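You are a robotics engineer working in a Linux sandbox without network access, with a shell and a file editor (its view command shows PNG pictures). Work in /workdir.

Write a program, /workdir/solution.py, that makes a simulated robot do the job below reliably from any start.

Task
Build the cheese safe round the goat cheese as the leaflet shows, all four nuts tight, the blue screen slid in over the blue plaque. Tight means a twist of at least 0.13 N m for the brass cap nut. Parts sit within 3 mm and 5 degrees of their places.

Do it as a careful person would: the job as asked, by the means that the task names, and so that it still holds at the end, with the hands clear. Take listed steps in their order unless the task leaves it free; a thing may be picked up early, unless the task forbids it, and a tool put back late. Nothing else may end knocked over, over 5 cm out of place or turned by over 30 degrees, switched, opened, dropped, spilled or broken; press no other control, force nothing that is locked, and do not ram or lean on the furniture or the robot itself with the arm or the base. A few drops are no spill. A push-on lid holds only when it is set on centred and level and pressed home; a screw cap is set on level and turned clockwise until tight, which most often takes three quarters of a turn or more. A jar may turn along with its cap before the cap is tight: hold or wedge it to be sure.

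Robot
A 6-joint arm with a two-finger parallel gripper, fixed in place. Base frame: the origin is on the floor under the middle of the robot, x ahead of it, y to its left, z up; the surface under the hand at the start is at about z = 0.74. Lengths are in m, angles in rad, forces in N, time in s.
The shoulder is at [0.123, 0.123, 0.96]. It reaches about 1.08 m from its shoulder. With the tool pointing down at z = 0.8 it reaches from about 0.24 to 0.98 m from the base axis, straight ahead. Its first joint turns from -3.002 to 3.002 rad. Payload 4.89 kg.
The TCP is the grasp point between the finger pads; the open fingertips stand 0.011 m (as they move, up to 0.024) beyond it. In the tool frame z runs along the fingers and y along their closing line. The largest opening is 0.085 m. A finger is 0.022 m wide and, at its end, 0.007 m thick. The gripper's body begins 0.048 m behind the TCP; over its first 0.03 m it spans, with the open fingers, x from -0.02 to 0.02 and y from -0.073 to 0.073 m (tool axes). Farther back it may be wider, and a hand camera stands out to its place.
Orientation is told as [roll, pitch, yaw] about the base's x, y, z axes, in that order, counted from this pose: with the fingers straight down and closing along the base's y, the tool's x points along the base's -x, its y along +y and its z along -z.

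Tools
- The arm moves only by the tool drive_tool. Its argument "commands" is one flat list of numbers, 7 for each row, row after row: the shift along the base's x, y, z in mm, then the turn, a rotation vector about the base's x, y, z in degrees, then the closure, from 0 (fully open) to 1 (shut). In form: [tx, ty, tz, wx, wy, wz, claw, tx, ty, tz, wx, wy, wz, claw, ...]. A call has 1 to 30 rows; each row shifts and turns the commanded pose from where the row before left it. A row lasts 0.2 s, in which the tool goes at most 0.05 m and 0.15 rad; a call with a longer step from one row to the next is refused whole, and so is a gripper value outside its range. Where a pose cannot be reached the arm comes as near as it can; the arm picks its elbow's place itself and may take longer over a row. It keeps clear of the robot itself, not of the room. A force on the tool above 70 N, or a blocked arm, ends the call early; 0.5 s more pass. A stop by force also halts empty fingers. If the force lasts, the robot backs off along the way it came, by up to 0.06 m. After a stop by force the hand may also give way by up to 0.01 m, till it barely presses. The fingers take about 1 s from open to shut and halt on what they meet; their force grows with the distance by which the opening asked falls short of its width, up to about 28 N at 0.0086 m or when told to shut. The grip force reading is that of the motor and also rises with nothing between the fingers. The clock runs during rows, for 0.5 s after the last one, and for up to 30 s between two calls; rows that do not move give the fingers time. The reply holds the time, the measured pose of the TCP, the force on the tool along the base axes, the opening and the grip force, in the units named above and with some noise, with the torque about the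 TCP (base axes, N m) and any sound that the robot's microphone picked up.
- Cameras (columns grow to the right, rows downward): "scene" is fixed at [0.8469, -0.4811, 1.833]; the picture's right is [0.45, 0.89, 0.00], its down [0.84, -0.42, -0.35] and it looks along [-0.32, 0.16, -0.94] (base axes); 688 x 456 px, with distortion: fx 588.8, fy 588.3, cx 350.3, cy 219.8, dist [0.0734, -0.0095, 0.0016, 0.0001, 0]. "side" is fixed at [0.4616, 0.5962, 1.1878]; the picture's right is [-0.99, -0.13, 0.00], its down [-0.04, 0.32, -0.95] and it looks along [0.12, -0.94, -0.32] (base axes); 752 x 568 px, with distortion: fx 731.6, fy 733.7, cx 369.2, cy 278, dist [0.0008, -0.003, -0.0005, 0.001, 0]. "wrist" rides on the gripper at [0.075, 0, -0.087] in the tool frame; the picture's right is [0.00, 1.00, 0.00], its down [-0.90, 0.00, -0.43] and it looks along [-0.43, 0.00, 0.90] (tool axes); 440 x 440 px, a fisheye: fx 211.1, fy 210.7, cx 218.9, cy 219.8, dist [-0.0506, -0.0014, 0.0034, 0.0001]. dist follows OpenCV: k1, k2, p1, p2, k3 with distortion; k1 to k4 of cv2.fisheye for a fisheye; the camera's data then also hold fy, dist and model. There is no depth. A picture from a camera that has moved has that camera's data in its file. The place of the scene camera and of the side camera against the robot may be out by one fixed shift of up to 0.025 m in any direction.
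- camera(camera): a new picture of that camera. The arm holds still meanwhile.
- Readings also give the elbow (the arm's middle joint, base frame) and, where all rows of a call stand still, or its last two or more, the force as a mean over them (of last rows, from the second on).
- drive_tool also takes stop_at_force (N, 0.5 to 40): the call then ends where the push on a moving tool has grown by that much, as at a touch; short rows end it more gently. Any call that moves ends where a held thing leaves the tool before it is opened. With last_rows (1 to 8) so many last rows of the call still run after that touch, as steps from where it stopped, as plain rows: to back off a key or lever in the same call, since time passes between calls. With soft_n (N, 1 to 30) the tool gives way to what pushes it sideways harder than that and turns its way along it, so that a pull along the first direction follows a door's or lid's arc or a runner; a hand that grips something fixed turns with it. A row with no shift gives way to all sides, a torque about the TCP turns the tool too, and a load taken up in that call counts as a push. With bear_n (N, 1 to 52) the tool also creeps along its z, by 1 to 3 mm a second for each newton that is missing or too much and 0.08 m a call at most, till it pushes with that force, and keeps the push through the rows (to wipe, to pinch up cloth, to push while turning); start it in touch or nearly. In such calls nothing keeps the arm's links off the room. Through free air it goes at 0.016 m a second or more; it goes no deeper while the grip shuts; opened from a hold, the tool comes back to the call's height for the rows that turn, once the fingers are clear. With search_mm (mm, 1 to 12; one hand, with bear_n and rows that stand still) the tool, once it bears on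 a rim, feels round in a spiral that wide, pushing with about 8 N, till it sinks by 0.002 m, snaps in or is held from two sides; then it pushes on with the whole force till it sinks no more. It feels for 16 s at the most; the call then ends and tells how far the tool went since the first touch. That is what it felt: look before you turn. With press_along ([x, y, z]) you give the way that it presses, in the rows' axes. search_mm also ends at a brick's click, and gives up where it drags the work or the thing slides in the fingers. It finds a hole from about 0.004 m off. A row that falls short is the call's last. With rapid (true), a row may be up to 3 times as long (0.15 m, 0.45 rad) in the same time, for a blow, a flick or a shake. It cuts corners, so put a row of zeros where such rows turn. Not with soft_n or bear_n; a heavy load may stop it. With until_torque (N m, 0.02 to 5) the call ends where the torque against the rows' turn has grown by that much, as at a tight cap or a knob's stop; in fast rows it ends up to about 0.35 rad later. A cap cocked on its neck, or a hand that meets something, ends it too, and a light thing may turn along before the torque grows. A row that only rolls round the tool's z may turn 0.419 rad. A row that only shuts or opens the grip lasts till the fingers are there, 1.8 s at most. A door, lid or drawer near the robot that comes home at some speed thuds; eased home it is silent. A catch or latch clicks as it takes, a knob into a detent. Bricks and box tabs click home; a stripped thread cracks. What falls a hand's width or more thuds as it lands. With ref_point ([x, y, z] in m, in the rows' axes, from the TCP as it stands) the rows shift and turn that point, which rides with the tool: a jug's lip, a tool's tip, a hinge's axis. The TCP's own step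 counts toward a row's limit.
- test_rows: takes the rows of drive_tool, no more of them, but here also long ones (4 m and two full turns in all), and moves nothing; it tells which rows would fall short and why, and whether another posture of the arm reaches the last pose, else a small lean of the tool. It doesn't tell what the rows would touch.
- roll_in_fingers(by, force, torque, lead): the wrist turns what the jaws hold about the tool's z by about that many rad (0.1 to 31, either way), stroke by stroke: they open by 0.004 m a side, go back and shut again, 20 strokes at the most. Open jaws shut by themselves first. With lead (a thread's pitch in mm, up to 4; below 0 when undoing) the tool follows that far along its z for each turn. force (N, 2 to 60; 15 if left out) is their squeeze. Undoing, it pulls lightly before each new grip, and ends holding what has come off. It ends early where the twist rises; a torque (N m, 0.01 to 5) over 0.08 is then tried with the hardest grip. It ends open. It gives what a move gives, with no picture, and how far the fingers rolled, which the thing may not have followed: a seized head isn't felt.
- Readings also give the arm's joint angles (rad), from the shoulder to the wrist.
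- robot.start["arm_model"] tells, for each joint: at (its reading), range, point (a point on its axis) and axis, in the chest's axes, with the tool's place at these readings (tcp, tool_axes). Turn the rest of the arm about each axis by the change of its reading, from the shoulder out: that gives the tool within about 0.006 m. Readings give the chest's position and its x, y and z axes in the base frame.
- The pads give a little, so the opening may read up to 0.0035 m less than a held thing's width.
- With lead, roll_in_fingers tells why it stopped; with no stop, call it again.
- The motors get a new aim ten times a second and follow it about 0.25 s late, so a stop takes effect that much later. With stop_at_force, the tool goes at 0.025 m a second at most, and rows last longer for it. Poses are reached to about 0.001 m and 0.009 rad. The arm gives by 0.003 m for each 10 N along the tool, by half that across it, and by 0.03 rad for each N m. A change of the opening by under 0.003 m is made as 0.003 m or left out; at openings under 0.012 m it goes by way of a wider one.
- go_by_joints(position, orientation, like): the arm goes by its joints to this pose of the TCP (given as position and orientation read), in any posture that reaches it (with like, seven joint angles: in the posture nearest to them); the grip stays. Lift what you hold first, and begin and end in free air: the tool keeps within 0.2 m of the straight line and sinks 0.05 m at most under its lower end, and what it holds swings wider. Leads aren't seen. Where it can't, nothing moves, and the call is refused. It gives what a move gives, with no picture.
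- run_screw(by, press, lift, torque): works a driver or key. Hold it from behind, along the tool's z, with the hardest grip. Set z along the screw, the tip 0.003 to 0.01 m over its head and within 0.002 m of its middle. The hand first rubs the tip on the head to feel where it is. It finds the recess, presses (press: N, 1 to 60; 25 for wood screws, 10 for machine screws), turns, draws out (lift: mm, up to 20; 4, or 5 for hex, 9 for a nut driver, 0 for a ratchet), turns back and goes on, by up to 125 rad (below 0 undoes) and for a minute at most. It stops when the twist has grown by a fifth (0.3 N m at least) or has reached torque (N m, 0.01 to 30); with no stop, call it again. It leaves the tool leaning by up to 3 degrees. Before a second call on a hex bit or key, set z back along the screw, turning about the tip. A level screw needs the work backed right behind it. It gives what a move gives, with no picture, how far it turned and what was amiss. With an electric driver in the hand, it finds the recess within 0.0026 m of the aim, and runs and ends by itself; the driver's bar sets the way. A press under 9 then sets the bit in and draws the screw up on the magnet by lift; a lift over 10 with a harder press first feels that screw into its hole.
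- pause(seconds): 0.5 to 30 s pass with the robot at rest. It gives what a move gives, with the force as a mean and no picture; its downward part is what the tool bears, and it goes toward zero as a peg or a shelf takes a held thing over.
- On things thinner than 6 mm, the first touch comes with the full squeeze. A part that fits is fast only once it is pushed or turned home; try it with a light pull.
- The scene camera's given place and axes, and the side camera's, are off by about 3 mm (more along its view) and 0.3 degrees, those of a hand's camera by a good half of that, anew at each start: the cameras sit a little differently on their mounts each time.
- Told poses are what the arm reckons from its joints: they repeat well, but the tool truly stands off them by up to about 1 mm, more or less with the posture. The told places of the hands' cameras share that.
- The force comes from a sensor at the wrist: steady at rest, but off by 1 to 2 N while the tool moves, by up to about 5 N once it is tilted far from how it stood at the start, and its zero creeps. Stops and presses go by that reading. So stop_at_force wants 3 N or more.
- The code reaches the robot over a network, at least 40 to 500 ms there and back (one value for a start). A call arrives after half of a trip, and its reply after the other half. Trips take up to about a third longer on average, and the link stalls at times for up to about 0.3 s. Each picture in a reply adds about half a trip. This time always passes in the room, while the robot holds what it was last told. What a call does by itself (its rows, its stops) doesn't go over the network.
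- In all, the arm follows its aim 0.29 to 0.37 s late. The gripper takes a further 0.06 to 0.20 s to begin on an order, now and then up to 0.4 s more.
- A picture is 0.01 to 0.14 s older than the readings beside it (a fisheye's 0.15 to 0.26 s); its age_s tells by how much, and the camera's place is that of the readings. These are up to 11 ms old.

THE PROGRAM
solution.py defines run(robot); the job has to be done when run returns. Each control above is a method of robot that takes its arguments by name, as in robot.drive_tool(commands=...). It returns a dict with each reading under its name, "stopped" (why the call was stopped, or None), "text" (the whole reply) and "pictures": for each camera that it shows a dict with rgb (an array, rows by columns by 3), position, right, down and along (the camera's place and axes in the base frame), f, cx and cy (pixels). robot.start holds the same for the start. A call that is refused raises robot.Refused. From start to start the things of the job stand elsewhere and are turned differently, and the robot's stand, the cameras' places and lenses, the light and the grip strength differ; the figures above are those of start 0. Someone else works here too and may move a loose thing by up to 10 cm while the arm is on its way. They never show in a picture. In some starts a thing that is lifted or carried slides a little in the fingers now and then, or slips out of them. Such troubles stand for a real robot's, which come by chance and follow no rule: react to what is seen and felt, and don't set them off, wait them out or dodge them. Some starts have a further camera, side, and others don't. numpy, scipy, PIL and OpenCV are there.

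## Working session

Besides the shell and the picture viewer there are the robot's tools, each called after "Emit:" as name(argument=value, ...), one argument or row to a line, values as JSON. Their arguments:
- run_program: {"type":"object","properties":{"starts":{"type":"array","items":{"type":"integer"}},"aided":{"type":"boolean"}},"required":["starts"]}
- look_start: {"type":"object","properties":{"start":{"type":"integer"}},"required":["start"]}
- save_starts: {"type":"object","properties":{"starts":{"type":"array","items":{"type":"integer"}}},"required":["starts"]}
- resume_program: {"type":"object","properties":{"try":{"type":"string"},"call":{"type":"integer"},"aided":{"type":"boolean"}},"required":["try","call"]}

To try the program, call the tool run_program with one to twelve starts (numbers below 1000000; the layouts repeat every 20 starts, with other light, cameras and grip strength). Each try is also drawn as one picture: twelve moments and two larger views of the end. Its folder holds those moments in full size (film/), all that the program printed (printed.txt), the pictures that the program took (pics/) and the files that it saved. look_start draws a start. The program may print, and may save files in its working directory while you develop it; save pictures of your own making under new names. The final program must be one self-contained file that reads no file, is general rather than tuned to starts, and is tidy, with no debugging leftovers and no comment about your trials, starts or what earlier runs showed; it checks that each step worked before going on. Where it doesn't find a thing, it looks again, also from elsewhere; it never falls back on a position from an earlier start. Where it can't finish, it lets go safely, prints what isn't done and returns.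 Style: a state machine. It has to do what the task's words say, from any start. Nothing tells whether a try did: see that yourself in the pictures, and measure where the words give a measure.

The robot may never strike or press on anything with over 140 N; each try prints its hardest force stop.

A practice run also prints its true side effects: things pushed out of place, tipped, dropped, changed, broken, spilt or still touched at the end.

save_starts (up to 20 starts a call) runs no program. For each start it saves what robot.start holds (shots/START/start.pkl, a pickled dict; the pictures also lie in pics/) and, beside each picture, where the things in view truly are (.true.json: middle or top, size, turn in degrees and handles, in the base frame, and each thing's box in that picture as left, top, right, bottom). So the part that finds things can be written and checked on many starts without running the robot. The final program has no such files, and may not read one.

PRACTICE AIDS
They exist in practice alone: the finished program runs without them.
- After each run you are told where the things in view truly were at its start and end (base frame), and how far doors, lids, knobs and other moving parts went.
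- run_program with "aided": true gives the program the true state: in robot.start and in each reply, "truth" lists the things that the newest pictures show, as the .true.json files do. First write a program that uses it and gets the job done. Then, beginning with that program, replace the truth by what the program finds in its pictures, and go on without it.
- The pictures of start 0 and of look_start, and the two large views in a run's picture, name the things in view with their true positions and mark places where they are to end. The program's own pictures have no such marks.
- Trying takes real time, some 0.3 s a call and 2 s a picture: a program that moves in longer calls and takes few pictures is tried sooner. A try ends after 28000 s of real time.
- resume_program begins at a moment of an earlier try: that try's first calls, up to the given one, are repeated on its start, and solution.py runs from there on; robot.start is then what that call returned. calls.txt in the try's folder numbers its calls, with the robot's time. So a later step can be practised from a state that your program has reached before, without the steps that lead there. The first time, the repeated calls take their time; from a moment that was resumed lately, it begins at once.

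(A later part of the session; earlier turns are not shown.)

```bash
cd /workdir && cat src/50_arm.py src/60_kinds.py
```

```text
# ---------------------------------------------------------------- the arm

SHOULDER = np.array([0.06, 0.0, 0.96])
AXIS = SHOULDER[:2]
ARM_LENGTH, WRIST_OFFSET, WRIST_LINK, TOOL_LENGTH, LINK_RADIUS = 0.817, 0.1335, 0.1, 0.242, 0.055
TWIST_LIMIT = 2.9


def swing_at(place):
    """The first joint's angle with the wrist over this place."""
    offset = place[:2] - AXIS
    return bearing(offset) - np.arcsin(WRIST_OFFSET / max(np.linalg.norm(offset), 0.2))


def wrist_of(tool):
    return tool[:3, 3] - TOOL_LENGTH * tool[:3, 2]


def twist_of(tool):
    """The last joint's angle."""
    side = heading(swing_at(wrist_of(tool)) + QUARTER)
    return np.arctan2(side @ tool[:3, 0], side @ tool[:3, 1])


def lean_of(tool):
    """The turn, in its own axes, by which a tool leans from pointing down."""
    return turn_of(inverse(tool_down(tool[:3, 3], yaw_of(tool))) @ tool)


def wrist_joints(tool):
    """The places of the wrist's joints, from the tool to the forearm."""
    wrist = wrist_of(tool)
    side = heading(swing_at(wrist) + QUARTER)
    knuckle = wrist - WRIST_LINK * unit(np.cross(tool[:3, 2], side))
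    return wrist, knuckle, knuckle - WRIST_OFFSET * side


def stretch_of(tool):
    """The share of its length to which the arm is stretched."""
    return np.linalg.norm(wrist_joints(tool)[2] - SHOULDER) / ARM_LENGTH


def fold_of(tool):
    """The angle by which the wrist's first link is folded back from the forearm."""
    wrist, knuckle, joint = wrist_joints(tool)
    chord, link = (np.arctan2(-line[2], line @ heading(swing_at(wrist))) for line in (joint - SHOULDER, wrist - knuckle))
    return chord + np.arccos(min(stretch_of(tool), 1)) - link


def links_of(tool):
    """Points along the middle of the wrist and the forearm."""
    wrist, knuckle, joint = wrist_joints(tool)
    bend = ARM_LENGTH / 2 * np.sqrt(max(1 - stretch_of(tool) ** 2, 0))
    elbow = (SHOULDER + joint) / 2 + bend * unit(np.cross(joint - SHOULDER, knuckle - joint))
    return np.vstack([np.linspace(wrist, knuckle, 3), np.linspace(knuckle, joint, 4), np.linspace(joint, elbow, 10)])


def room_for(tool, opening, things, enough):
    """How near the hand and the arm come to any of these (shape, pose) pairs, as far as it is under enough."""
    return min(distances(links_of(tool), things).min() - LINK_RADIUS,
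               *(gap((shape, tool), things, enough) for shape in (gripper_shape(opening), WRIST)))


def attainable(tool):
    is_wrist_bent = abs(tool[:3, 2] @ heading(swing_at(wrist_of(tool)) + QUARTER)) < 0.92
    return is_wrist_bent and abs(twist_of(tool)) < TWIST_LIMIT and 0.27 < stretch_of(tool) < 0.985 and fold_of(tool) < 172 * DEG


def is_tipped(tool):
    return tilt_of(tool) < 130 * DEG


def righted(tool):
    """The pose, if it is tipped far, turned to point down a little ahead of where it was."""
    if not is_tipped(tool):
        return tool
    upright = pose(turn=unit(np.cross(UP, tool[:3, 2])) * (np.pi - tilt_of(tool))) @ tool
    upright[:3, 3] = tool[:3, 3] + tool[:3, 2] * (0.1, 0.1, 0)
    return upright


def drawn_back(tool):
    return tool @ pose((0, 0, -0.045))


def within_reach(tool):
    """The pose, leaning outward as far as the arm needs to get there."""
    axis = heading(bearing(tool[:2, 3] - AXIS) - QUARTER)
    leaning = tool.copy()
    for angle in np.arange(0, 45, 0.5) * DEG:
        leaning[:3, :3] = pose(turn=axis * angle)[:3, :3] @ tool[:3, :3]
        if stretch_of(leaning) < 0.985:
            break
    return leaning


def between(start, goal, share):
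    """A pose on the straight way between two poses."""
    change = inverse(start) @ goal
    return start @ pose(share * change[:3, 3], share * turn_of(change))


def swung(start, goal, share):
    """A pose on an arc round the arm's axis that keeps the last joint within its range."""
    def terms(tool):
        offset = tool[:2, 3] - AXIS
        twist = twist_of(tool)
        slip = wrap(swing_at(tool[:3, 3]) - yaw_of(tool) - twist)
        return np.array([np.linalg.norm(offset), bearing(offset), tool[2, 3], twist + slip, *lean_of(tool)])

    radius, angle, z, twist, *lean = terms(start) * (1 - share) + terms(goal) * share
    place = np.array([*AXIS, z]) + radius * heading(angle)
    return tool_down(place, swing_at(place) - twist) @ pose(turn=lean)


def way(path, start, goal, step, eased=True):
    """Poses along a path, at most a step apart, that start and end gently."""
    coarse = [path(start, goal, share) for share in np.linspace(0, 1, 9)]
    changes = [inverse(a) @ b for a, b in zip(coarse, coarse[1:])]
    length = 8 * max(max(np.linalg.norm(change[:3, 3]) / step, np.linalg.norm(turn_of(change)) / 0.135) for change in changes)
    count = int(length) + 1
    speeds = np.array([0.3, 0.7] + [1.0] * (count - 1) + [0.7, 0.3] if eased and count > 1 else [1.0] * count)
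    return [path(start, goal, share) for share in np.cumsum(speeds) / speeds.sum()]


class Setback(Exception):
    """A step did not go as planned."""


class Arm:
    """Moves the tool through poses and keeps the newest readings."""

    def __init__(self, robot):
        self.robot, self.reading = robot, robot.start
        self.aim, self.closure = self.told, 0.0

    @property
    def told(self):
        turn = Rotation.from_euler('xyz', self.reading['orientation']).as_rotvec()
        return pose(self.reading['position'], turn) @ DOWN

    @property
    def opening(self):
        return self.reading['gripper_width']

    @property
    def is_squeezing(self):
        return self.reading['gripper_force'] > 2

    def send(self, poses, **options):
        """One call with a row for each pose. Returns why it was stopped, if it was."""
        stations = [self.aim] + poses
        rows = [[*((b - a)[:3, 3] / MM), *(turn_of(b @ inverse(a)) / DEG), self.closure] for a, b in zip(stations, poses)]
        self.reading = self.robot.drive_tool(commands=np.round(rows, 4).ravel().tolist(), **options)
        return self.reading['stopped']

    def drive(self, poses, **options):
        """Goes through these poses. Tells whether it got there without the touch that the options ask for."""
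        for first in range(0, len(poses), 30):
            start, batch = self.aim, poses[first:first + 30]
            stopped = self.send(batch, **options)
            if stopped and "row's line" in stopped:
                line = (batch[-1] - start)[:3, 3]
                self.aim = between(start, batch[-1], (self.told - start)[:3, 3] @ line / max(line @ line, 1e-12))
                return False
            if stopped:
                self.aim = self.told
                raise Setback(stopped)
            self.aim = batch[-1]
        self.resync()
        return True

    def resync(self):
        """Rows are relative, so the commanded pose is only known through where the tool comes to rest."""
        change = inverse(self.aim) @ self.told
        far = np.linalg.norm(change[:3, 3]) > 1.5 * MM or np.linalg.norm(turn_of(change)) > 0.01
        self.aim = between(self.aim, self.told, 1.0 if far else 0.3)

    def follow(self, poses):
        self.drive(poses + poses[-1:])

    def move(self, goal, step=0.04):
        self.follow(way(between, self.aim, goal, step))

    def rise(self, by, step=0.015):
        self.move(within_reach(shifted(self.aim, UP * by)), step)

    def creep(self, goal, force=4, step=2 * MM):
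        """Goes slowly and stops at a touch. Tells whether the goal was reached without one."""
        return self.drive(way(between, self.aim, goal, step, eased=False), stop_at_force=force)

    def settle(self, goal, tip):
        """Corrects the pose in small steps, so that a point given in the tool's frame comes to lie as at the goal."""
        for attempt in range(4):
            told = self.told
            turn, miss = turn_of(goal @ inverse(told)), carry(goal, tip) - carry(told, tip)
            if attempt < 2 and np.abs(turn).max() > 0.0055:
                self.move(goal @ inverse(told) @ self.aim, 5 * MM)
            elif np.abs(miss[:2]).max() > 0.55 * MM or abs(miss[2]) > 1.5 * MM:
                self.move(shifted(self.aim, miss), 5 * MM)
            else:
                break

    def feel_in(self, width):
        """Bears down and feels round in a spiral, this many mm wide, for a way in."""
        self.send([self.aim], bear_n=7, search_mm=width, press_along=[0, 0, -1])
        self.aim = self.told

    def bear_along(self, poses):
        """Goes through these poses while bearing down lightly."""
        self.drive([self.aim] * 3 + poses + poses[-1:], bear_n=6)

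    def roll(self, **options):
        """Turns what lies between the fingers. Returns how far, and whether the twist asked for was reached."""
        self.reading = self.robot.roll_in_fingers(**options)
        self.aim = self.told
        return abs(self.reading['fingers rolled']), 'rose to the torque' in (self.reading['stopped'] or '')

    def route(self, goal, height):
        """Poses that rise to a height, swing over the goal and sink to it."""
        above_start, above_goal = (shifted(where, UP * max(height - where[2, 3], 0)) for where in (self.aim, goal))
        stations, poses = (self.aim, above_start, righted(above_start), righted(above_goal), above_goal, goal), []
        for path, start, end in zip((between, between, swung, between, between), stations, stations[1:]):
            if not np.allclose(start, end, atol=1e-4):
                poses += way(lambda *ends: within_reach(path(*ends)), start, end, 0.044)
        return poses or [goal]

    def set_opening(self, opening):
        self.closure = float(np.interp(opening / MM, (0, 8.4, 17.1, 25.2, 42.3, 64.4, 85), (1, 0.9, 0.8, 0.7, 0.5, 0.25, 0)))

    def grip(self, opening):
        self.set_opening(opening)
        self.drive([self.aim] * 3)


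class HandCamera:
    """Takes pictures and places them in the frame of the arm's own readings."""

    def __init__(self, arm):
        self.arm, self.mount, self.white, self.errors = arm, MOUNT, None, []

    def shoot(self):
        picture = self.arm.robot.camera(camera='wrist')['pictures']['wrist']
        tool, told = camera_of(picture) @ inverse(MOUNT), self.arm.told
        self.errors.append([*(tool - told)[:3, 3], *turn_of(tool @ inverse(told))])
        return picture, self.arm.opening

    def develop(self, picture, opening):
        error = np.mean(self.errors, axis=0)
        given = camera_of(picture) @ inverse(MOUNT)
        tool = pose(turn=-error[3:]) @ given
        tool[:3, 3] = given[:3, 3] - error[:3]
        view = View(picture, tool, opening, self.mount, self.white)
        self.white = view.white
        return view

    def look(self):
        return self.develop(*self.shoot())


# ---------------------------------------------------------------- the kinds of parts

LEANS = (0, -12, 12, -24, 24)
ROUND = tuple(turns(15))


def is_raised(where):
    return where[2, 3] > TABLE + 0.008


def is_centred(hold):
    return abs(hold[0, 3]) < 0.02


class Part:
    """A kind of part: how it is found, held and put in. Lengths are in mm."""

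    symmetry = (0.0,)   # turns that leave it looking the same
    squeeze = 0         # the opening asked while it is held
    offsets = (0,)      # places along its x at which it may be gripped
    sides = (0.0,)      # turns of the hand about it
    scoop = None        # the (x, z) of the fingertips in the slanting hold by which it is stood up after a fall
    carrying_sides = (0.0, np.pi)  # turns of the hand about it as it lies
    perch = None        # the height at which it may come to lie on the safe
    nudges = ()         # the spots beside its seat that are tried when it does not enter
    leeway = 4          # how far it may slide in the fingers before it is gripped anew
    seated = 2.2        # the height over its seat at which it counts as put in
    proud = 4.5         # the same, as it shows in a picture from above
    is_watched = False  # whether the hand camera can tell how it lies in the fingers

    def hold(self, x, z, side, lean, overlap=0):
        """The tool's pose in the part's frame, with the fingertips reaching this far past a point."""
        reach = fingertip(self.width * MM) - overlap * MM
        return tool_down((x * MM, 0, z * MM), side) @ pose(turn=(0, lean * DEG, 0)) @ pose((0, 0, -reach))

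    def slanting_hold(self):
        return self.hold(*self.scoop, 0, -45)

    def holds(self, where):
        """The ways to take it as it stands or lies: a cost, the hold and its poses that look alike, cheapest first."""
        if is_upright(where):
            alike = [where @ level(0, 0, 0, turn) for turn in self.symmetry]
            options = [(abs(lean) / 6 + abs(x) / 3, self.hold(x, self.tips + self.bite / 2 + abs(lean) / 8, side, lean, self.bite / 2))
                       for lean, x, side in itertools.product(LEANS, self.offsets, self.sides)]
        else:
            alike, options = self.either_end(where), [(0, self.slanting_hold())] + self.carrying_holds()
        return [(cost, hold, alike) for cost, hold in sorted(options, key=lambda option: option[0])]

    def carrying_holds(self):
        """Holds, with their costs, by which a lying part is taken to a place where it can be stood up."""
        return [(10 + abs(lean) / 6 + abs(x) / 3 + 4 * abs(np.sin(side)) + 4 * abs(np.sin(2 * side)),
                 inverse(lying(self.shape)) @ level(0, 0, 0, side) @ self.hold(x, 10 + abs(lean) / 15, 0, lean, 6))
                for lean, x, side in itertools.product((0, -15, 15, -30, 30), self.offsets, self.carrying_sides)]

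    def either_end(self, where):
        """The poses that a lying part cannot be told from."""
        return [where, where @ pose((0, 0, 2 * self.shape.middle[2]), (np.pi, 0, 0))]

    def middle(self, where):
        return carry(where, self.shape.middle)

    def find(self, views, centre, half, floor):
        """The rough poses of such parts on a level top."""
        return []

    def find_fallen(self, views, centre, half, floor):
        """The rough poses of such parts that have fallen over, where find does not see them."""
        return []

    def refine(self, view, where):
        """Its exact pose from a close view, or None if it is not there."""
        where, share = fit(view, self.shape, where, resting(where, 0.1), (4, 3, 2))
        return where if share > 0.55 else None

    def miss(self, view, where):
        """Its true pose from the one assumed, as seen once the fingers have closed on it."""
        return np.eye(4)

    def is_home(self, off):
        """Whether a part seen at this pose from its seat is in its place."""
        return off[2, 3] < self.proud * MM


class Post(Part):
    name, shape = 'post', POST
    seen_held = Shape(POST_BODY, 'any', POST.marks)
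    width, wide, tips, bite = 30, 48, 91, 33
    sides, scoop = tuple(turns(90)), (3, 95)
    nudges = (*ring(1.9, 4), *ring(3.2, 8))
    entry, proud, leeway, is_watched = 140, 3.2, 10, True
    seats = [level(i * PITCH * MM, j * PITCH * MM, 14 * MM, k * QUARTER) for k, (i, j) in enumerate(CORNERS)]
    find, find_fallen = staticmethod(find_posts), staticmethod(find_lying_posts)

    def refine(self, view, where):
        if not is_upright(where):
            where, share = fit(view, POST_OUTLINE, where)
        elif is_raised(where):
            where, share = fit(view, self.seen_held, where, (MM, MM, 2 * MM, 1e-6, 1e-6, 0.03), (3, 2))
        else:
            where, share = fit_post(view, where)
        return where if share > 0.6 else None


class Cheese(Part):
    name, shape = 'cheese', CHEESE
    seen_held = CHEESE_ON_STRAW
    width, wide, tips, bite = 53, 80, 6, 22
    symmetry, squeeze, perch = ROUND, 49.5, 18
    entry, seated = 0, 26
    seats = [level(0, 0, 18 * MM)]
    find = staticmethod(find_cheese)

    def refine(self, view, where):
        for spot in find_cheese([view], where[:3, 3], 0.02, where[2, 3]):
            spot = level(*spot[:3, 3], yaw_of(where))
            return fit(view, CHEESE_ON_STRAW if is_raised(spot) else CHEESE, spot, resting(spot, 0), (6, 4, 3, 2))[0]
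        return None

    def is_home(self, off):
        return np.linalg.norm(off[:2, 3]) < 2 * MM


class FlyScreen(Part):
    name, shape, rail, face = 'fly screen', FLY_SCREEN, 'pine', 'wood'
    seen_held = Shape([PANE], 'any', rectangle(0, 0, 68.5, 3, 119, 'any'))
    width, wide, tips, bite = 6, 19, 95, 24
    symmetry, offsets = (0.0, np.pi), (0, -44)
    entry, seated = 120, 26
    nudges = ((0, 0), (1.4, 0), (-1.4, 0), (0, 1.2), (0, -1.2), (2.6, 0), (-2.6, 0))
    seats = [level(0, 0, 0, k * QUARTER) @ level(0, -PITCH * MM, 18 * MM) for k in (1, 2, 3)]
    spreads = (MM, 3 * MM, 0.5 * MM, 1e-6, 1e-6, 0.03)

    def either_end(self, where):
        return [where, where @ inverse(ON_FRAME) @ level(0, 0, 0, np.pi) @ ON_FRAME]

    def top_end(self, views, ends):
        """Of the two poses that a frame allows, the one to go by."""
        return min(ends, key=tilt_of)

    def find_fallen(self, views, centre, half, floor):
        found = [self.top_end(views, FlyScreen.either_end(self, where @ ON_FRAME)) for where in find_frames(views, self.face, centre, half, floor)]
        return [level(*where[:3, 3], yaw_of(where)) if is_upright(where) else where for where in found]

    def stands_at(self, views, where):
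        """Whether the views show its top rail at about this pose."""
        rail = np.array([(x, 0, 118) for x in range(-45, 46, 10)]) * MM
        return surface([nearest_view(views, where)], self.rail, carry(where, rail)).mean() > 0

    def seek(self, view, where):
        """Slides a rough pose along the top rail until both ends match."""
        where, _ = fit(view, self.shape, where, self.spreads, (4, 3, 2))
        ends = Edges(view, Shape(self.shape.solids, None, self.shape.marks[1:4:2]), where, spacing=1, hidden_too=True)
        options = [where @ level(x * MM, 0, 0) for x in range(-30, 31)]
        scores = ndimage.uniform_filter1d([ends.score(inverse(view.camera) @ option) for option in options], 3)
        return options[np.argmax(scores)]

    def refine(self, view, where):
        if not is_upright(where):
            return where if fit(view, FRAME, where @ inverse(ON_FRAME), reaches=(2,))[1] > 0.55 else None
        where, share = fit(view, self.shape, where, self.spreads, (3, 2))
        return where if share > 0.55 else None

    def miss(self, view, where):
        """Out of its slot it can shift lengthwise, which shows on its stile under the camera."""
        side = level(0, 0, 0, np.pi * (carry(inverse(where), view.eye)[0] < 0))
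        if not (is_raised(where) and is_upright(where)) or carry(inverse(where @ side), view.eye)[0] > 0.1:
            return np.eye(4)
        shifts = np.arange(-30, 30, 0.5)
        scores = [evidence(view, STILE, where @ side @ level(shift * MM, 0, 0)) - 0.006 * abs(shift) for shift in shifts]
        return level(side[0, 0] * shifts[np.argmax(ndimage.gaussian_filter1d(scores, 1))] * MM, 0, 0)


class Roof(Part):
    name, shape = 'roof', ROOF
    seen_held = Shape(ROOF.solids[:1], 'any', ROOF_SLOT + [edge for i, j in CORNERS for edge in circle(i * PITCH, j * PITCH, 3.5, 8, 'dark')])
    width, wide, tips, bite = 18, 45, 12, 22
    sides, perch = (0.0, np.pi), 154
    entry, seated, is_watched = 16, 3, True
    seats = [level(0, 0, 138 * MM)]
    find = staticmethod(find_roof)


class Nut(Part):
    name, shape = 'nut', NUT
    seen_held = NUT
    width, wide, tips, bite = 18, 36, 3.5, 14
    symmetry, offsets, perch = ROUND, (0, -6, 6), 146
    scoop, carrying_sides = (-1, 10), ROUND
    entry, seated = 8, 7
    seats = [level(i * PITCH * MM, j * PITCH * MM, 146 * MM) for i, j in CORNERS]
    find = staticmethod(find_nuts)

    def either_end(self, where):
        return [where]

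    def refine(self, view, where):
        """Its outline also tells whether it stands or lies, and which way its dome points."""
        spot = level(*self.middle(where)[:2], carry(where, NUT.points)[:, 2].min(), yaw_of(where))
        fits = [fit(view, NUT, spot, resting(spot, 0), (4, 3, 2))]
        fits += [fit(view, NUT, spot @ level(0, 0, 0, yaw) @ lying(NUT), reaches=(4, 3, 2)) for yaw in turns(30)]
        where, share = min(fits, key=lambda pair: misfit(view, NUT, pair[0]) - 0.15 * is_upright(pair[0]))
        return where if share > 0.55 else None


class BlueScreen(FlyScreen):
    name, shape, rail, face = 'blue screen', BLUE_SCREEN, 'blue', 'blue'
    seen_held = Shape([PANE, TAB], 'blue', BLUE_SCREEN.marks)
    tips, bite = 133, 25
    offsets = (0,)
    entry = 128
    seats = [level(0, -PITCH * MM, 18 * MM)]

    def either_end(self, where):
        return [where]

    def top_end(self, views, ends):
        tab = np.insert(spots((-12, 0, 12), (130, 140, 150)), 1, 0, axis=1) * MM
        return max(ends, key=lambda end: surface(views, 'blue', carry(end, tab)).mean())


POSTS, CHEESES, FLY_SCREENS, ROOFS, NUTS, BLUE_SCREENS = ORDER = Post(), Cheese(), FlyScreen(), Roof(), Nut(), BlueScreen()
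RACKED = (FLY_SCREENS, FLY_SCREENS, FLY_SCREENS, BLUE_SCREENS)
```

```bash
cd /workdir && cat src/20_parts.py src/40_detect.py
```

```text
# ---------------------------------------------------------------- the kit (mm, each part from the middle of its underside)

TABLE = 0.74
PITCH = 80
CORNERS = ((-1, -1), (1, -1), (1, 1), (-1, 1))
RACK_SLOTS = (-57, -19, 19, 57)

BOARD = box((-104, 104), (-104, 104), (0, 18))
RODS = [box((i * PITCH - 2.5, i * PITCH + 2.5), (j * PITCH - 2.5, j * PITCH + 2.5), (18, 154)) for i, j in CORNERS]
BASE = Shape([BOARD], 'wood', rectangle(0, 0, 50.1, 50.1, 19, 'straw'))
BASE_TOP = Shape([BOARD], 'wood', BASE.marks, outline_from=17)
BASE_WITH_RODS = Shape([BOARD] + RODS)

POST_TOP = ((-15, -15), (15, -15), (15, -4), (10.5, -4), (10.5, 4), (15, 4),
            (15, 15), (4, 15), (4, 10.5), (-4, 10.5), (-4, 15), (-15, 15))
POST_BODY = [box((-15, 15), (-15, 15), (0, 124))]
POST_OUTLINE = Shape(POST_BODY, 'wood')
POST_BLANK = Shape(POST_BODY, 'wood', circle(0, 0, 3.4, 124, 'dark') + rectangle(0, 0, 15, 15, 124, 'any'))
POST = Shape(POST_BODY, 'wood', circle(0, 0, 3.4, 124, 'dark') * 2 + polygon(POST_TOP, 124, 'any'))

PANE = box((-68.5, 68.5), (-3, 3), (0, 119))
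TAB = box((-24, 24), (-3, 3), (119, 158))
FLY_SCREEN = Shape([PANE], None, rectangle(0, 0, 68.5, 3, 119, 'wood'))
BLUE_SCREEN = Shape([PANE, TAB], None, rectangle(0, 0, 68.5, 3, 119, 'blue') + rectangle(0, 0, 14, 3, 158, 'blue')[::2])
STILE = Shape([box((54.5, 68.5), (-3, 3), (0, 119))], 'any')
FRAME = Shape([box((-68.5, 68.5), (-59.5, 59.5), (-3, 3))], 'any', rectangle(0, 0, 54.5, 45.5, 3, 'any'))
ON_FRAME = pose((0, 59.5 * MM, 0), (QUARTER, 0, 0))  # a screen's pose from the middle of its frame, face up
RACK = Shape([box((-80, 80), (-75, 75), (0, 32))], 'dark')

HANDLE = Solid([(i * x * MM, j * 9 * MM, z * MM) for i, j in CORNERS for x, z in ((38, 8), (33, 31), (28, 35))])
ROOF_SLOT = rectangle(0, -PITCH, 69.5, 4, 8, 'dark')
ROOF = Shape([box((-102, 102), (-102, 102), (0, 8)), HANDLE], 'wood', ROOF_SLOT)
ROOF_TOP = Shape(ROOF.solids, None, rectangle(0, 0, 102, 102, 8, 'any') + ROOF_SLOT)

NUT = Shape([turned((9.2, 0), (9.2, 18), (5, 20.4), (1, 21))], 'brass')
CHEESE = Shape([turned((24.7, 0), (27.2, 4), (27.2, 29), (24.7, 33))], 'any')
CHEESE_ON_STRAW = Shape([turned((25.2, 0), (27.7, 4), (27.7, 29), (25.2, 33))], 'blue')
TABLE_TOP = Shape([box((-681, 681), (-360, 360), (-120, 0))], None, rectangle(0, 0, 681, 360, 0, 'pale'))
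LEAFLET = Shape([prism(212, ((-96, 0), (-96, 3), (92, 266), (97, 0)))])
LEAFLET_FACE = Shape([prism(210, ((-96, 3), (92, 266), (96, 262)))], 'pale')


# ---------------------------------------------------------------- the robot (the hand in the tool's frame)

MOUNT = pose((0.0751, 0, -0.0872)) @ pose(turn=(0, -0.445, 0)) @ pose(turn=(0, 0, QUARTER))
WIDEST = 0.085


def fingertip(opening):
    """How far the fingertips stand beyond the TCP at this opening."""
    return -0.033 + np.sqrt(0.057 ** 2 - (opening / 2 - 0.006) ** 2)


def gripper_shape(opening):
    return gripper_of(round(opening / MM))


@functools.cache
def gripper_of(millimetres):
    half, tip = millimetres / 2, fingertip(millimetres * MM) / MM

    def plate(side, half_x, outline):
        return prism(half_x, [(side * y, z) for y, z in outline])

    solids = [box((-20, 20), (-40, 40), (-100, -46))]
    for side in (-1, 1):
        solids += [
            plate(side, 11, [(half, tip), (half + 7, tip), (half + 13, tip - 7), (half + 13, tip - 42), (half, tip - 42)]),
            plate(side, 19.5, [(half + 1, tip - 38), (half + 13, tip - 38), (19, -70), (6, -70)]),
            plate(side, 14, [(half + 13, tip - 42), (half + 28, tip - 43), (61 + half / 3.5, -62 - half / 3),
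                             (61 + half / 3.5, -95), (30, -95)])]
    return Shape(solids)


STAND = Shape([box((-150, 150), (-150, 150), (0, 900))])
WRIST = Shape([turned((39, -98), (45, -240), corners=10), box((-55, -30), (-17, 17), (-125, -80)), box((38, 97), (-14, 14), (-125, -81))])


# ---------------------------------------------------------------- finding things

def surface(views, kind, points):
    """How much these points look like a kind of surface, from -1 to 1, and 0 where no view shows them."""
    total, weight = 0.0, 0.01
    for view in views:
        pixels = view.project(points)
        steepness = np.clip(unit(view.eye - points)[..., 2], 0, 1)
        trust = sample(view.clear, pixels) * view.framed(pixels) * steepness ** 4
        total = total + trust * (2 * sample(view.map_of(kind), pixels) - 1)
        weight = weight + trust
    return (total / weight).astype(np.float32)


def plan_grid(centre, half, step, z):
    offsets = np.arange(-round(half / step), round(half / step) + 1) * step
    xs, ys = np.meshgrid(centre[0] + offsets, centre[1] + offsets, indexing='ij')
    return np.dstack([xs, ys, np.full_like(xs, z)])


def peaks(scores, least, spacing):
    """The indices of the local maxima above a level, best first."""
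    found = np.argwhere((scores == ndimage.maximum_filter(scores, 2 * spacing + 1)) & (scores > least))
    kept = []
    for index in sorted(map(tuple, found), key=lambda index: -scores[index]):
        if all(np.hypot(index[0] - i, index[1] - j) > spacing for i, j in kept):
            kept.append(index)
    return kept


def spots(xs, ys):
    return np.array(list(itertools.product(xs, ys)), float)


def ring(radius, count=12):
    return np.array([radius * heading(angle)[:2] for angle in np.arange(count) * 2 * np.pi / count])


def frame(half, count=4):
    side = spots(np.linspace(-half, half, count + 1)[:-1], [-half])
    return np.vstack([side @ level(0, 0, 0, k * QUARTER)[:2, :2].T for k in range(4)])


def search(views, probes, centre, half, floor, step, yaws=(0.0,), least=0.5):
    """Slides and turns a pattern over the table. Returns (score, pose) pairs, best first.

    A probe is (kind of surface, height in mm, spots in mm, weight); a negative weight asks for anything else.
    """
    margin = int(max(np.linalg.norm(probe[2], axis=1).max() for probe in probes) * MM / step) + 2
    size = 2 * round(half / step) + 1
    maps = [surface(views, kind, plan_grid(centre, (size // 2 + margin) * step, step, floor + z * MM))
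            for kind, z, _, _ in probes]
    best, best_yaw = np.full((size, size), -9.0, np.float32), np.zeros((size, size))
    for yaw in yaws:
        scores = np.zeros((size, size), np.float32)
        for values, (_, _, places, weight) in zip(maps, probes):
            cells = np.round(places @ level(0, 0, 0, yaw)[:2, :2].T * MM / step).astype(int) + margin
            scores += sum(values[i:i + size, j:j + size] for i, j in cells) * np.float32(weight / len(cells))
        best_yaw[scores > best] = yaw
        best = np.maximum(best, scores)
    best = cv2.GaussianBlur(best, (0, 0), 0.7) / sum(abs(probe[3]) for probe in probes)
    grid = plan_grid(centre, size // 2 * step, step, floor)
    return [(best[index], level(*grid[index], best_yaw[index])) for index in peaks(best, least, int(0.014 / step) + 1)]


def turns(degrees, period=360):
    return np.arange(0, period, degrees) * DEG


def nearest_view(views, where):
    """The view that looks most steeply down on a place that it shows."""
    point = where[:3, 3] + UP * 0.02
    return max(views, key=lambda view: unit(view.eye - point)[2] + view.sees(point[None])[0])


def find_base(views, centre, half, floor):
    """The base's pose, to within a quarter turn, in a list that is empty if it is not seen."""
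    probes = [('straw', 19, frame(43), 2), ('straw', 19, frame(58), -1), ('oak', 18, frame(60), 1),
              ('oak', 18, frame(97, 6), 1), ('oak', 8, frame(116, 6), -0.5)]
    for _, where in search(views, probes, centre, half, floor, 5 * MM, turns(5, 90), 0.25)[:1]:
        where, share = fit(nearest_view(views, where), BASE, where, reaches=(7, 5, 3, 2))
        if share > 0.5:
            return [where]
    return []


def find_roof(views, centre, half, floor):
    probes = [('pine', 8, frame(96, 6), 2), ('pine', 8, frame(58), 1), ('pine', 8, frame(110, 6), -1)]
    for _, where in search(views, probes, centre, half, floor, 5 * MM, turns(4, 90), 0.25)[:1]:
        view = nearest_view(views, where)
        where, _ = fit(view, Shape(ROOF.solids[:1], 'wood'), where, reaches=(8, 5, 3, 2))
        slot = np.array([(x, -PITCH, 8) for x in range(-60, 61, 10)]) * MM
        sides = [where @ level(0, 0, 0, k * QUARTER) for k in range(4)]
        marks = [surface(views, 'pine', carry(side, slot)).mean() for side in sides]
        where, share = fit(view, ROOF, sides[np.argmin(marks)], reaches=(3, 2))
        if share > 0.5 and np.sort(marks)[1] - min(marks) > 0.4:
            return [where]
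    return []


def rack_slot(rack, slot):
    return rack @ level(0, RACK_SLOTS[slot] * MM, 5 * MM)


def find_rack(views, centre, half, floor, filled):
    """The rack's pose; filled tells which slots hold a screen, the last one being the blue screen's."""
    rails = range(-60, 61, 15)
    probes = [('dark', 32, np.vstack([frame(70), frame(40)]), 2), ('dark', 16, frame(92), -1)]
    if any(filled[:3]):
        probes.append(('pine', 124, spots(rails, [y for y, full in zip(RACK_SLOTS[:3], filled) if full]), 1.5))
    if filled[3]:
        probes += [('blue', 121, spots(rails, RACK_SLOTS[3:]), 1), ('blue', 155, spots((-15, 0, 15), RACK_SLOTS[3:]), 0.5)]
    for _, where in search(views, probes, centre, half, floor, 5 * MM, turns(6), 0.1)[:1]:
        yaws = yaw_of(where) + np.arange(-8, 9) * DEG
        for _, where in search(views, probes, where[:3, 3], 0.014, floor, 2 * MM, yaws, 0.3)[:1]:
            return where
    return None


def find_table(views, centre, floor):
    """The table top's pose, with its y pointing away from the robot."""
    half = TABLE_TOP.points.max(axis=0)[:2] / MM
    probes = [('table', 0, frame(1, 16) * (half + margin), weight) for margin, weight in ((-15, 1), (15, -1))]
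    yaws = bearing(centre) - QUARTER + np.arange(-60, 61, 2) * DEG
    _, spot = search(views, probes, centre, 0.5, floor, 10 * MM, yaws, -1)[0]
    return fit_level(views, TABLE_TOP, spot)[0]


def find_leaflet(views, centre, half, floor):
    probes = []
    for up, drawn, blank, weight in ((45, (-118, -101, -84, 80, 103, 126), (-180, -155, -45, 25, 45, 160, 185), 2),
                                     (125, (-155, -52, 52), (-103, 103, 135, 165), 1),
                                     (205, (-155, -52, 25, 52, 80, 155), (-108,), 0.5)):
        y, z = -94 + up * np.cos(55 * DEG), up * np.sin(55 * DEG)
        probes += [('print', z, spots(drawn, (y - 7, y + 7)), weight), ('table', z, spots(blank, (y - 7, y + 7)), weight)]
    yaws = bearing(centre) - QUARTER + np.arange(-48, 49, 4) * DEG
    for _, spot in search(views, probes, centre, half, floor, 8 * MM, yaws, 0.55)[:1]:
        where, share = fit_level(views, LEAFLET_FACE, spot @ level(0, 8 * MM, 0))
        return where if share > 0.4 else spot
    return None


def distinct(poses, spacing):
    """The poses without those that lie close to an earlier one."""
    kept = []
    for where in poses:
        if all(apart(where, other) > spacing for other in kept):
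            kept.append(where)
    return kept


def find_nuts(views, centre, half, floor):
    probes = [('brass', 12, np.vstack([ring(3, 6), [(0, 0)]]), 2), ('brass', 12, ring(20), -1)]
    found = [(unit(view.eye - where[:3, 3])[2], where) for view in views
             for _, where in search([view], probes, centre, half, floor, 2.5 * MM, least=0.3)[:10]
             if view.sees(carry(where, [NUT.middle]))[0]]
    return distinct([where for _, where in sorted(found, key=lambda pair: -pair[0])], 0.017)


def bright_disc(view, centre, half, floor, ground):
    """The best match, as (score, pose), of a pale disc like the cheese's top that is brighter than all round it."""
    step = 2.5 * MM
    grid = plan_grid(centre, half + 0.045, step, floor + 32 * MM)
    pixels = view.project(grid)
    light, around = (sample(view.map_of(kind), pixels) for kind in ('light', ground))
    pale = sample(np.maximum(view.map_of('table'), view.map_of('rind')), pixels)

    def at(values, spot):
        return np.roll(values, tuple(-np.round(spot * MM / step).astype(int)), (0, 1))

    rim = np.mean([np.clip((at(light, 20 * spot) - at(light, 31 * spot)) / 0.05, -1, 1) for spot in ring(1, 16)], axis=0)
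    colour = np.mean([at(pale, 15 * spot) + at(np.maximum(pale, around), 45 * spot) for spot in ring(1, 16)], axis=0) / 2
    steep = sample(view.clear, pixels) * view.framed(pixels) * (unit(view.eye - grid)[..., 2] > 0.8)
    scores = cv2.GaussianBlur(rim * colour ** 2 * steep, (0, 0), 0.8)[18:-18, 18:-18]
    return scores.max(), level(*grid[18:-18, 18:-18].reshape(-1, 3)[scores.argmax(), :2], floor)


def find_cheese(views, centre, half, floor):
    """The cheese is told by its shape, or, where the hand shades it, by its colour."""
    ground = 'base' if floor > TABLE + 0.01 else 'table'
    score, where = max((bright_disc(view, centre, half, floor, ground) for view in views), key=lambda pair: pair[0])
    if score > 0.8:
        return [where]
    probes = [('rind', 32, np.vstack([ring(10, 6), ring(20)]), 2), (ground, 10, ring(40, 16), 1)]
    return [where for _, where in search(views, probes, centre, half, floor, 3 * MM, least=0.45)[:1]]


def find_bores(view, centre, half, floor):
    """Dark dots in oak at the height of a standing post's top."""
    step = 1.25 * MM
    grid = plan_grid(centre, half, step, floor + 124 * MM)
    pixels = view.project(grid)
    light, oak = sample(view.map_of('light'), pixels), sample(view.map_of('oak'), pixels)
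    radius = np.hypot(*np.mgrid[-8:9, -8:9]) * step
    core, rim = (zone.astype(np.float32) / zone.sum() for zone in (radius < 2.1 * MM, (radius > 6 * MM) & (radius < 9.5 * MM)))
    darkest_rim = cv2.erode(light, (rim > 0).astype(np.uint8))
    scores = (1 - cv2.filter2D(light, -1, core) / np.maximum(darkest_rim, 0.05)) * cv2.filter2D(oak, -1, rim) ** 2
    scores *= sample(view.clear, pixels) * view.framed(pixels) * (unit(view.eye - grid)[..., 2] > 0.55)
    return [level(*grid[index][:2], floor) for index in peaks(scores, 0.1, 12)[:16]]


def groove_mark(view, side):
    """How clearly a post shows a groove on its +x side: as a stripe down that face, or else as a notch in its top."""
    def contrast(groove, beside):
        groove, beside = (np.log(view.colours(carry(side, np.multiply(points, MM))) + 0.05) for points in (groove, beside))
        return np.linalg.norm(groove - beside.mean(axis=0), axis=1).mean()

    heights = [z for z in range(60, 115, 6) if view.sees(carry(side, np.array([(15, -9, z), (15, 9, z)]) * MM)).all()]
    if len(heights) > 2 and unit(carry(inverse(side), view.eye) - (15 * MM, 0, 90 * MM))[0] > 0.15:
        return np.mean([contrast([(15, y, z) for y in (-2.5, 0, 2.5)], [(15, -9, z), (15, 9, z)]) for z in heights])
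    return contrast([(x, y, 124) for x in (12, 13.5) for y in (-2, 0, 2)], [(12.5, -8.5, 124), (12.5, 8.5, 124), (8, 0, 124)])


def fit_post(view, where):
    """A standing post's pose from its bore's place, with its grooves facing its x and y, and the share of edges met."""
    top = Shape(POST_BODY, None, rectangle(0, 0, 15, 15, 124, 'any'))
    where = max((where @ level(0, 0, 0, yaw) for yaw in turns(6, 90)), key=lambda option: evidence(view, top, option))
    where, _ = fit(view, POST_BLANK, where, reaches=(3, 2))
    sides = [where @ level(0, 0, 0, k * QUARTER) for k in range(4)]
    marks = np.array([groove_mark(view, side) for side in sides])
    return fit(view, POST, sides[np.argmax(marks + np.roll(marks, -1))], reaches=(2,))


def find_posts(views, centre, half, floor):
    """The poses of the standing posts."""
    body = np.array([(x, y, z) for z in (122, 100, 75, 50, 25) for x, y in ring(7, 4)]) * MM
    found = []
    for where in [bore for view in views for bore in find_bores(view, centre, half, floor)]:
        points = carry(where, body)
        showing = {view: points[seen] for view in views for seen in [view.sees(points)] if seen[:8].all()}
        if not showing or any(apart(where, other) < 0.02 for other in found):
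            continue
        if min(sample(view.map_of('wood'), view.project(seen)).mean() for view, seen in showing.items()) > 0.7:
            where, share = fit_post(nearest_view(showing, where), where)
            if share > 0.55:
                found.append(where)
    return found


def lying(shape):
    """The pose, from the spot under its middle, of an upright shape that has fallen along x."""
    return pose((-shape.middle[2], 0, shape.points[:, 0].max()), (0, QUARTER, 0))


def find_lying_posts(views, centre, half, floor):
    lengths = range(-50, 51, 20)
    probes = [('oak', 22, spots(lengths, (-7, 7)), 2), ('oak', 15, spots(lengths, (-32, 32)), -1), ('oak', 15, spots((-80, 80), (-7, 7)), -0.5)]
    found = []
    for _, spot in search(views, probes, centre, half, floor, 4 * MM, turns(6, 180), 0.5)[:8]:
        view = nearest_view(views, spot)
        where, share = fit(view, POST_OUTLINE, spot @ lying(POST), reaches=(7, 5, 3, 2))
        if share > 0.6 and view.sees(carry(where, POST.wire)).mean() > 0.7:
            found.append(where)
    return distinct(found, 0.03)


def frames_round(view, hole):
    """The poses of a screen's frame whose window would show as this contour."""
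    outline = cv2.convexHull(view.rays(hole))
    corners = cv2.approxPolyDP(outline, 0.04 * cv2.arcLength(outline, True), True)
    if len(corners) != 4 or cv2.contourArea(corners) > 1.3 * cv2.contourArea(view.rays(hole)):
        return []
    window = np.array([a for a, _, _ in FRAME.marks])
    solutions = [cv2.solvePnPGeneric(window * (1, 1, 0), np.roll(corners[::-1], k, axis=0), np.eye(3), None, flags=cv2.SOLVEPNP_IPPE)
                 for k in (0, 1)]
    return [view.camera @ pose(place.ravel(), turn.ravel()) @ level(0, 0, -window[0, 2])
            for _, rotations, places, _ in solutions for turn, place in zip(rotations, places) if np.isfinite(turn).all()]


def fit_frame(view, where, floor):
    """Refines the pose of a screen's frame, which lies flat or leans on something. Returns it with the share of edges met."""
    where, share = fit(view, FRAME, where, (5 * MM, 5 * MM, 10 * MM, 0.1, 0.1, 0.05), (4, 3, 2))
    if tilt_of(where) < 5 * DEG and where[2, 3] < floor + 12 * MM:
        where = level(*where[:2, 3], floor + 3 * MM, yaw_of(where))
        return fit(view, FRAME, where, reaches=(4, 3, 2))
    return where, share


def windows(view, kind):
    """The contours of the holes in a kind of surface. What shows through a mesh is darker, so brightness helps to tell them."""
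    for least in (0, 0.3, 0.45, 0.6):
        mask = (view.map_of(kind) * view.clear > 0.4) & (view.map_of('light') > least)
        contours, nesting = cv2.findContours(mask.astype(np.uint8), cv2.RETR_CCOMP, cv2.CHAIN_APPROX_NONE)
        yield from (contour for k, contour in enumerate(contours) if nesting[0, k, 3] >= 0 and cv2.contourArea(contour) > 300)


def find_frames(views, kind, centre, half, floor):
    """The poses of screens' frames with this kind of surface, the clearest first."""
    rim, mesh = (np.insert(frame(1) * size, 2, 3, axis=1) * MM for size in ((61.5, 52.5), (30, 25)))
    found = []
    for view in views:
        known = [(where @ inverse(ON_FRAME))[:3, 3] for shape, where in view.things if PANE in shape.solids]
        for rough in [where for hole in windows(view, kind) for where in frames_round(view, hole)]:
            line = unit(rough[:3, 3] - view.eye)
            is_known = any(np.linalg.norm(np.cross(line, middle - view.eye)) < 0.022 for middle in known)
            if is_known or np.abs(rough[:2, 3] - centre[:2]).max() > half or not -0.04 < rough[2, 3] - floor < 0.2:
                continue
            where, share = fit_frame(view, rough, floor)
            is_alike = surface([view], kind, carry(where, rim)).mean() > 0.5 > 1 + surface([view], 'straw', carry(where, mesh)).mean()
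            if share > 0.75 and is_alike and view.sees(carry(where, rim)).mean() > 0.7:
                found.append((misfit(view, FRAME, where) + 2 * np.linalg.norm(view.eye - where[:3, 3]), where))
    return distinct([where for _, where in sorted(found, key=lambda pair: pair[0])], 0.05)


def plaque_mark(view, side):
    """How much cooler in colour the middle of the base's -y side is than its ends, or None if that is hidden."""
    warmths = []
    for xs in (range(-28, 29, 4), [*range(-72, -47, 4), *range(48, 73, 4)]):
        face = carry(side, np.array([(x, -104.5, z) for x in xs for z in (8, 11)]) * MM)
        seen = view.sees(face)
        if seen.mean() < 0.3:
            return None
        colours = view.colours(face[seen]) + 0.02
        warmths.append(np.log(colours[:, 0] / colours[:, 2]).mean())
    return warmths[1] - warmths[0]
```

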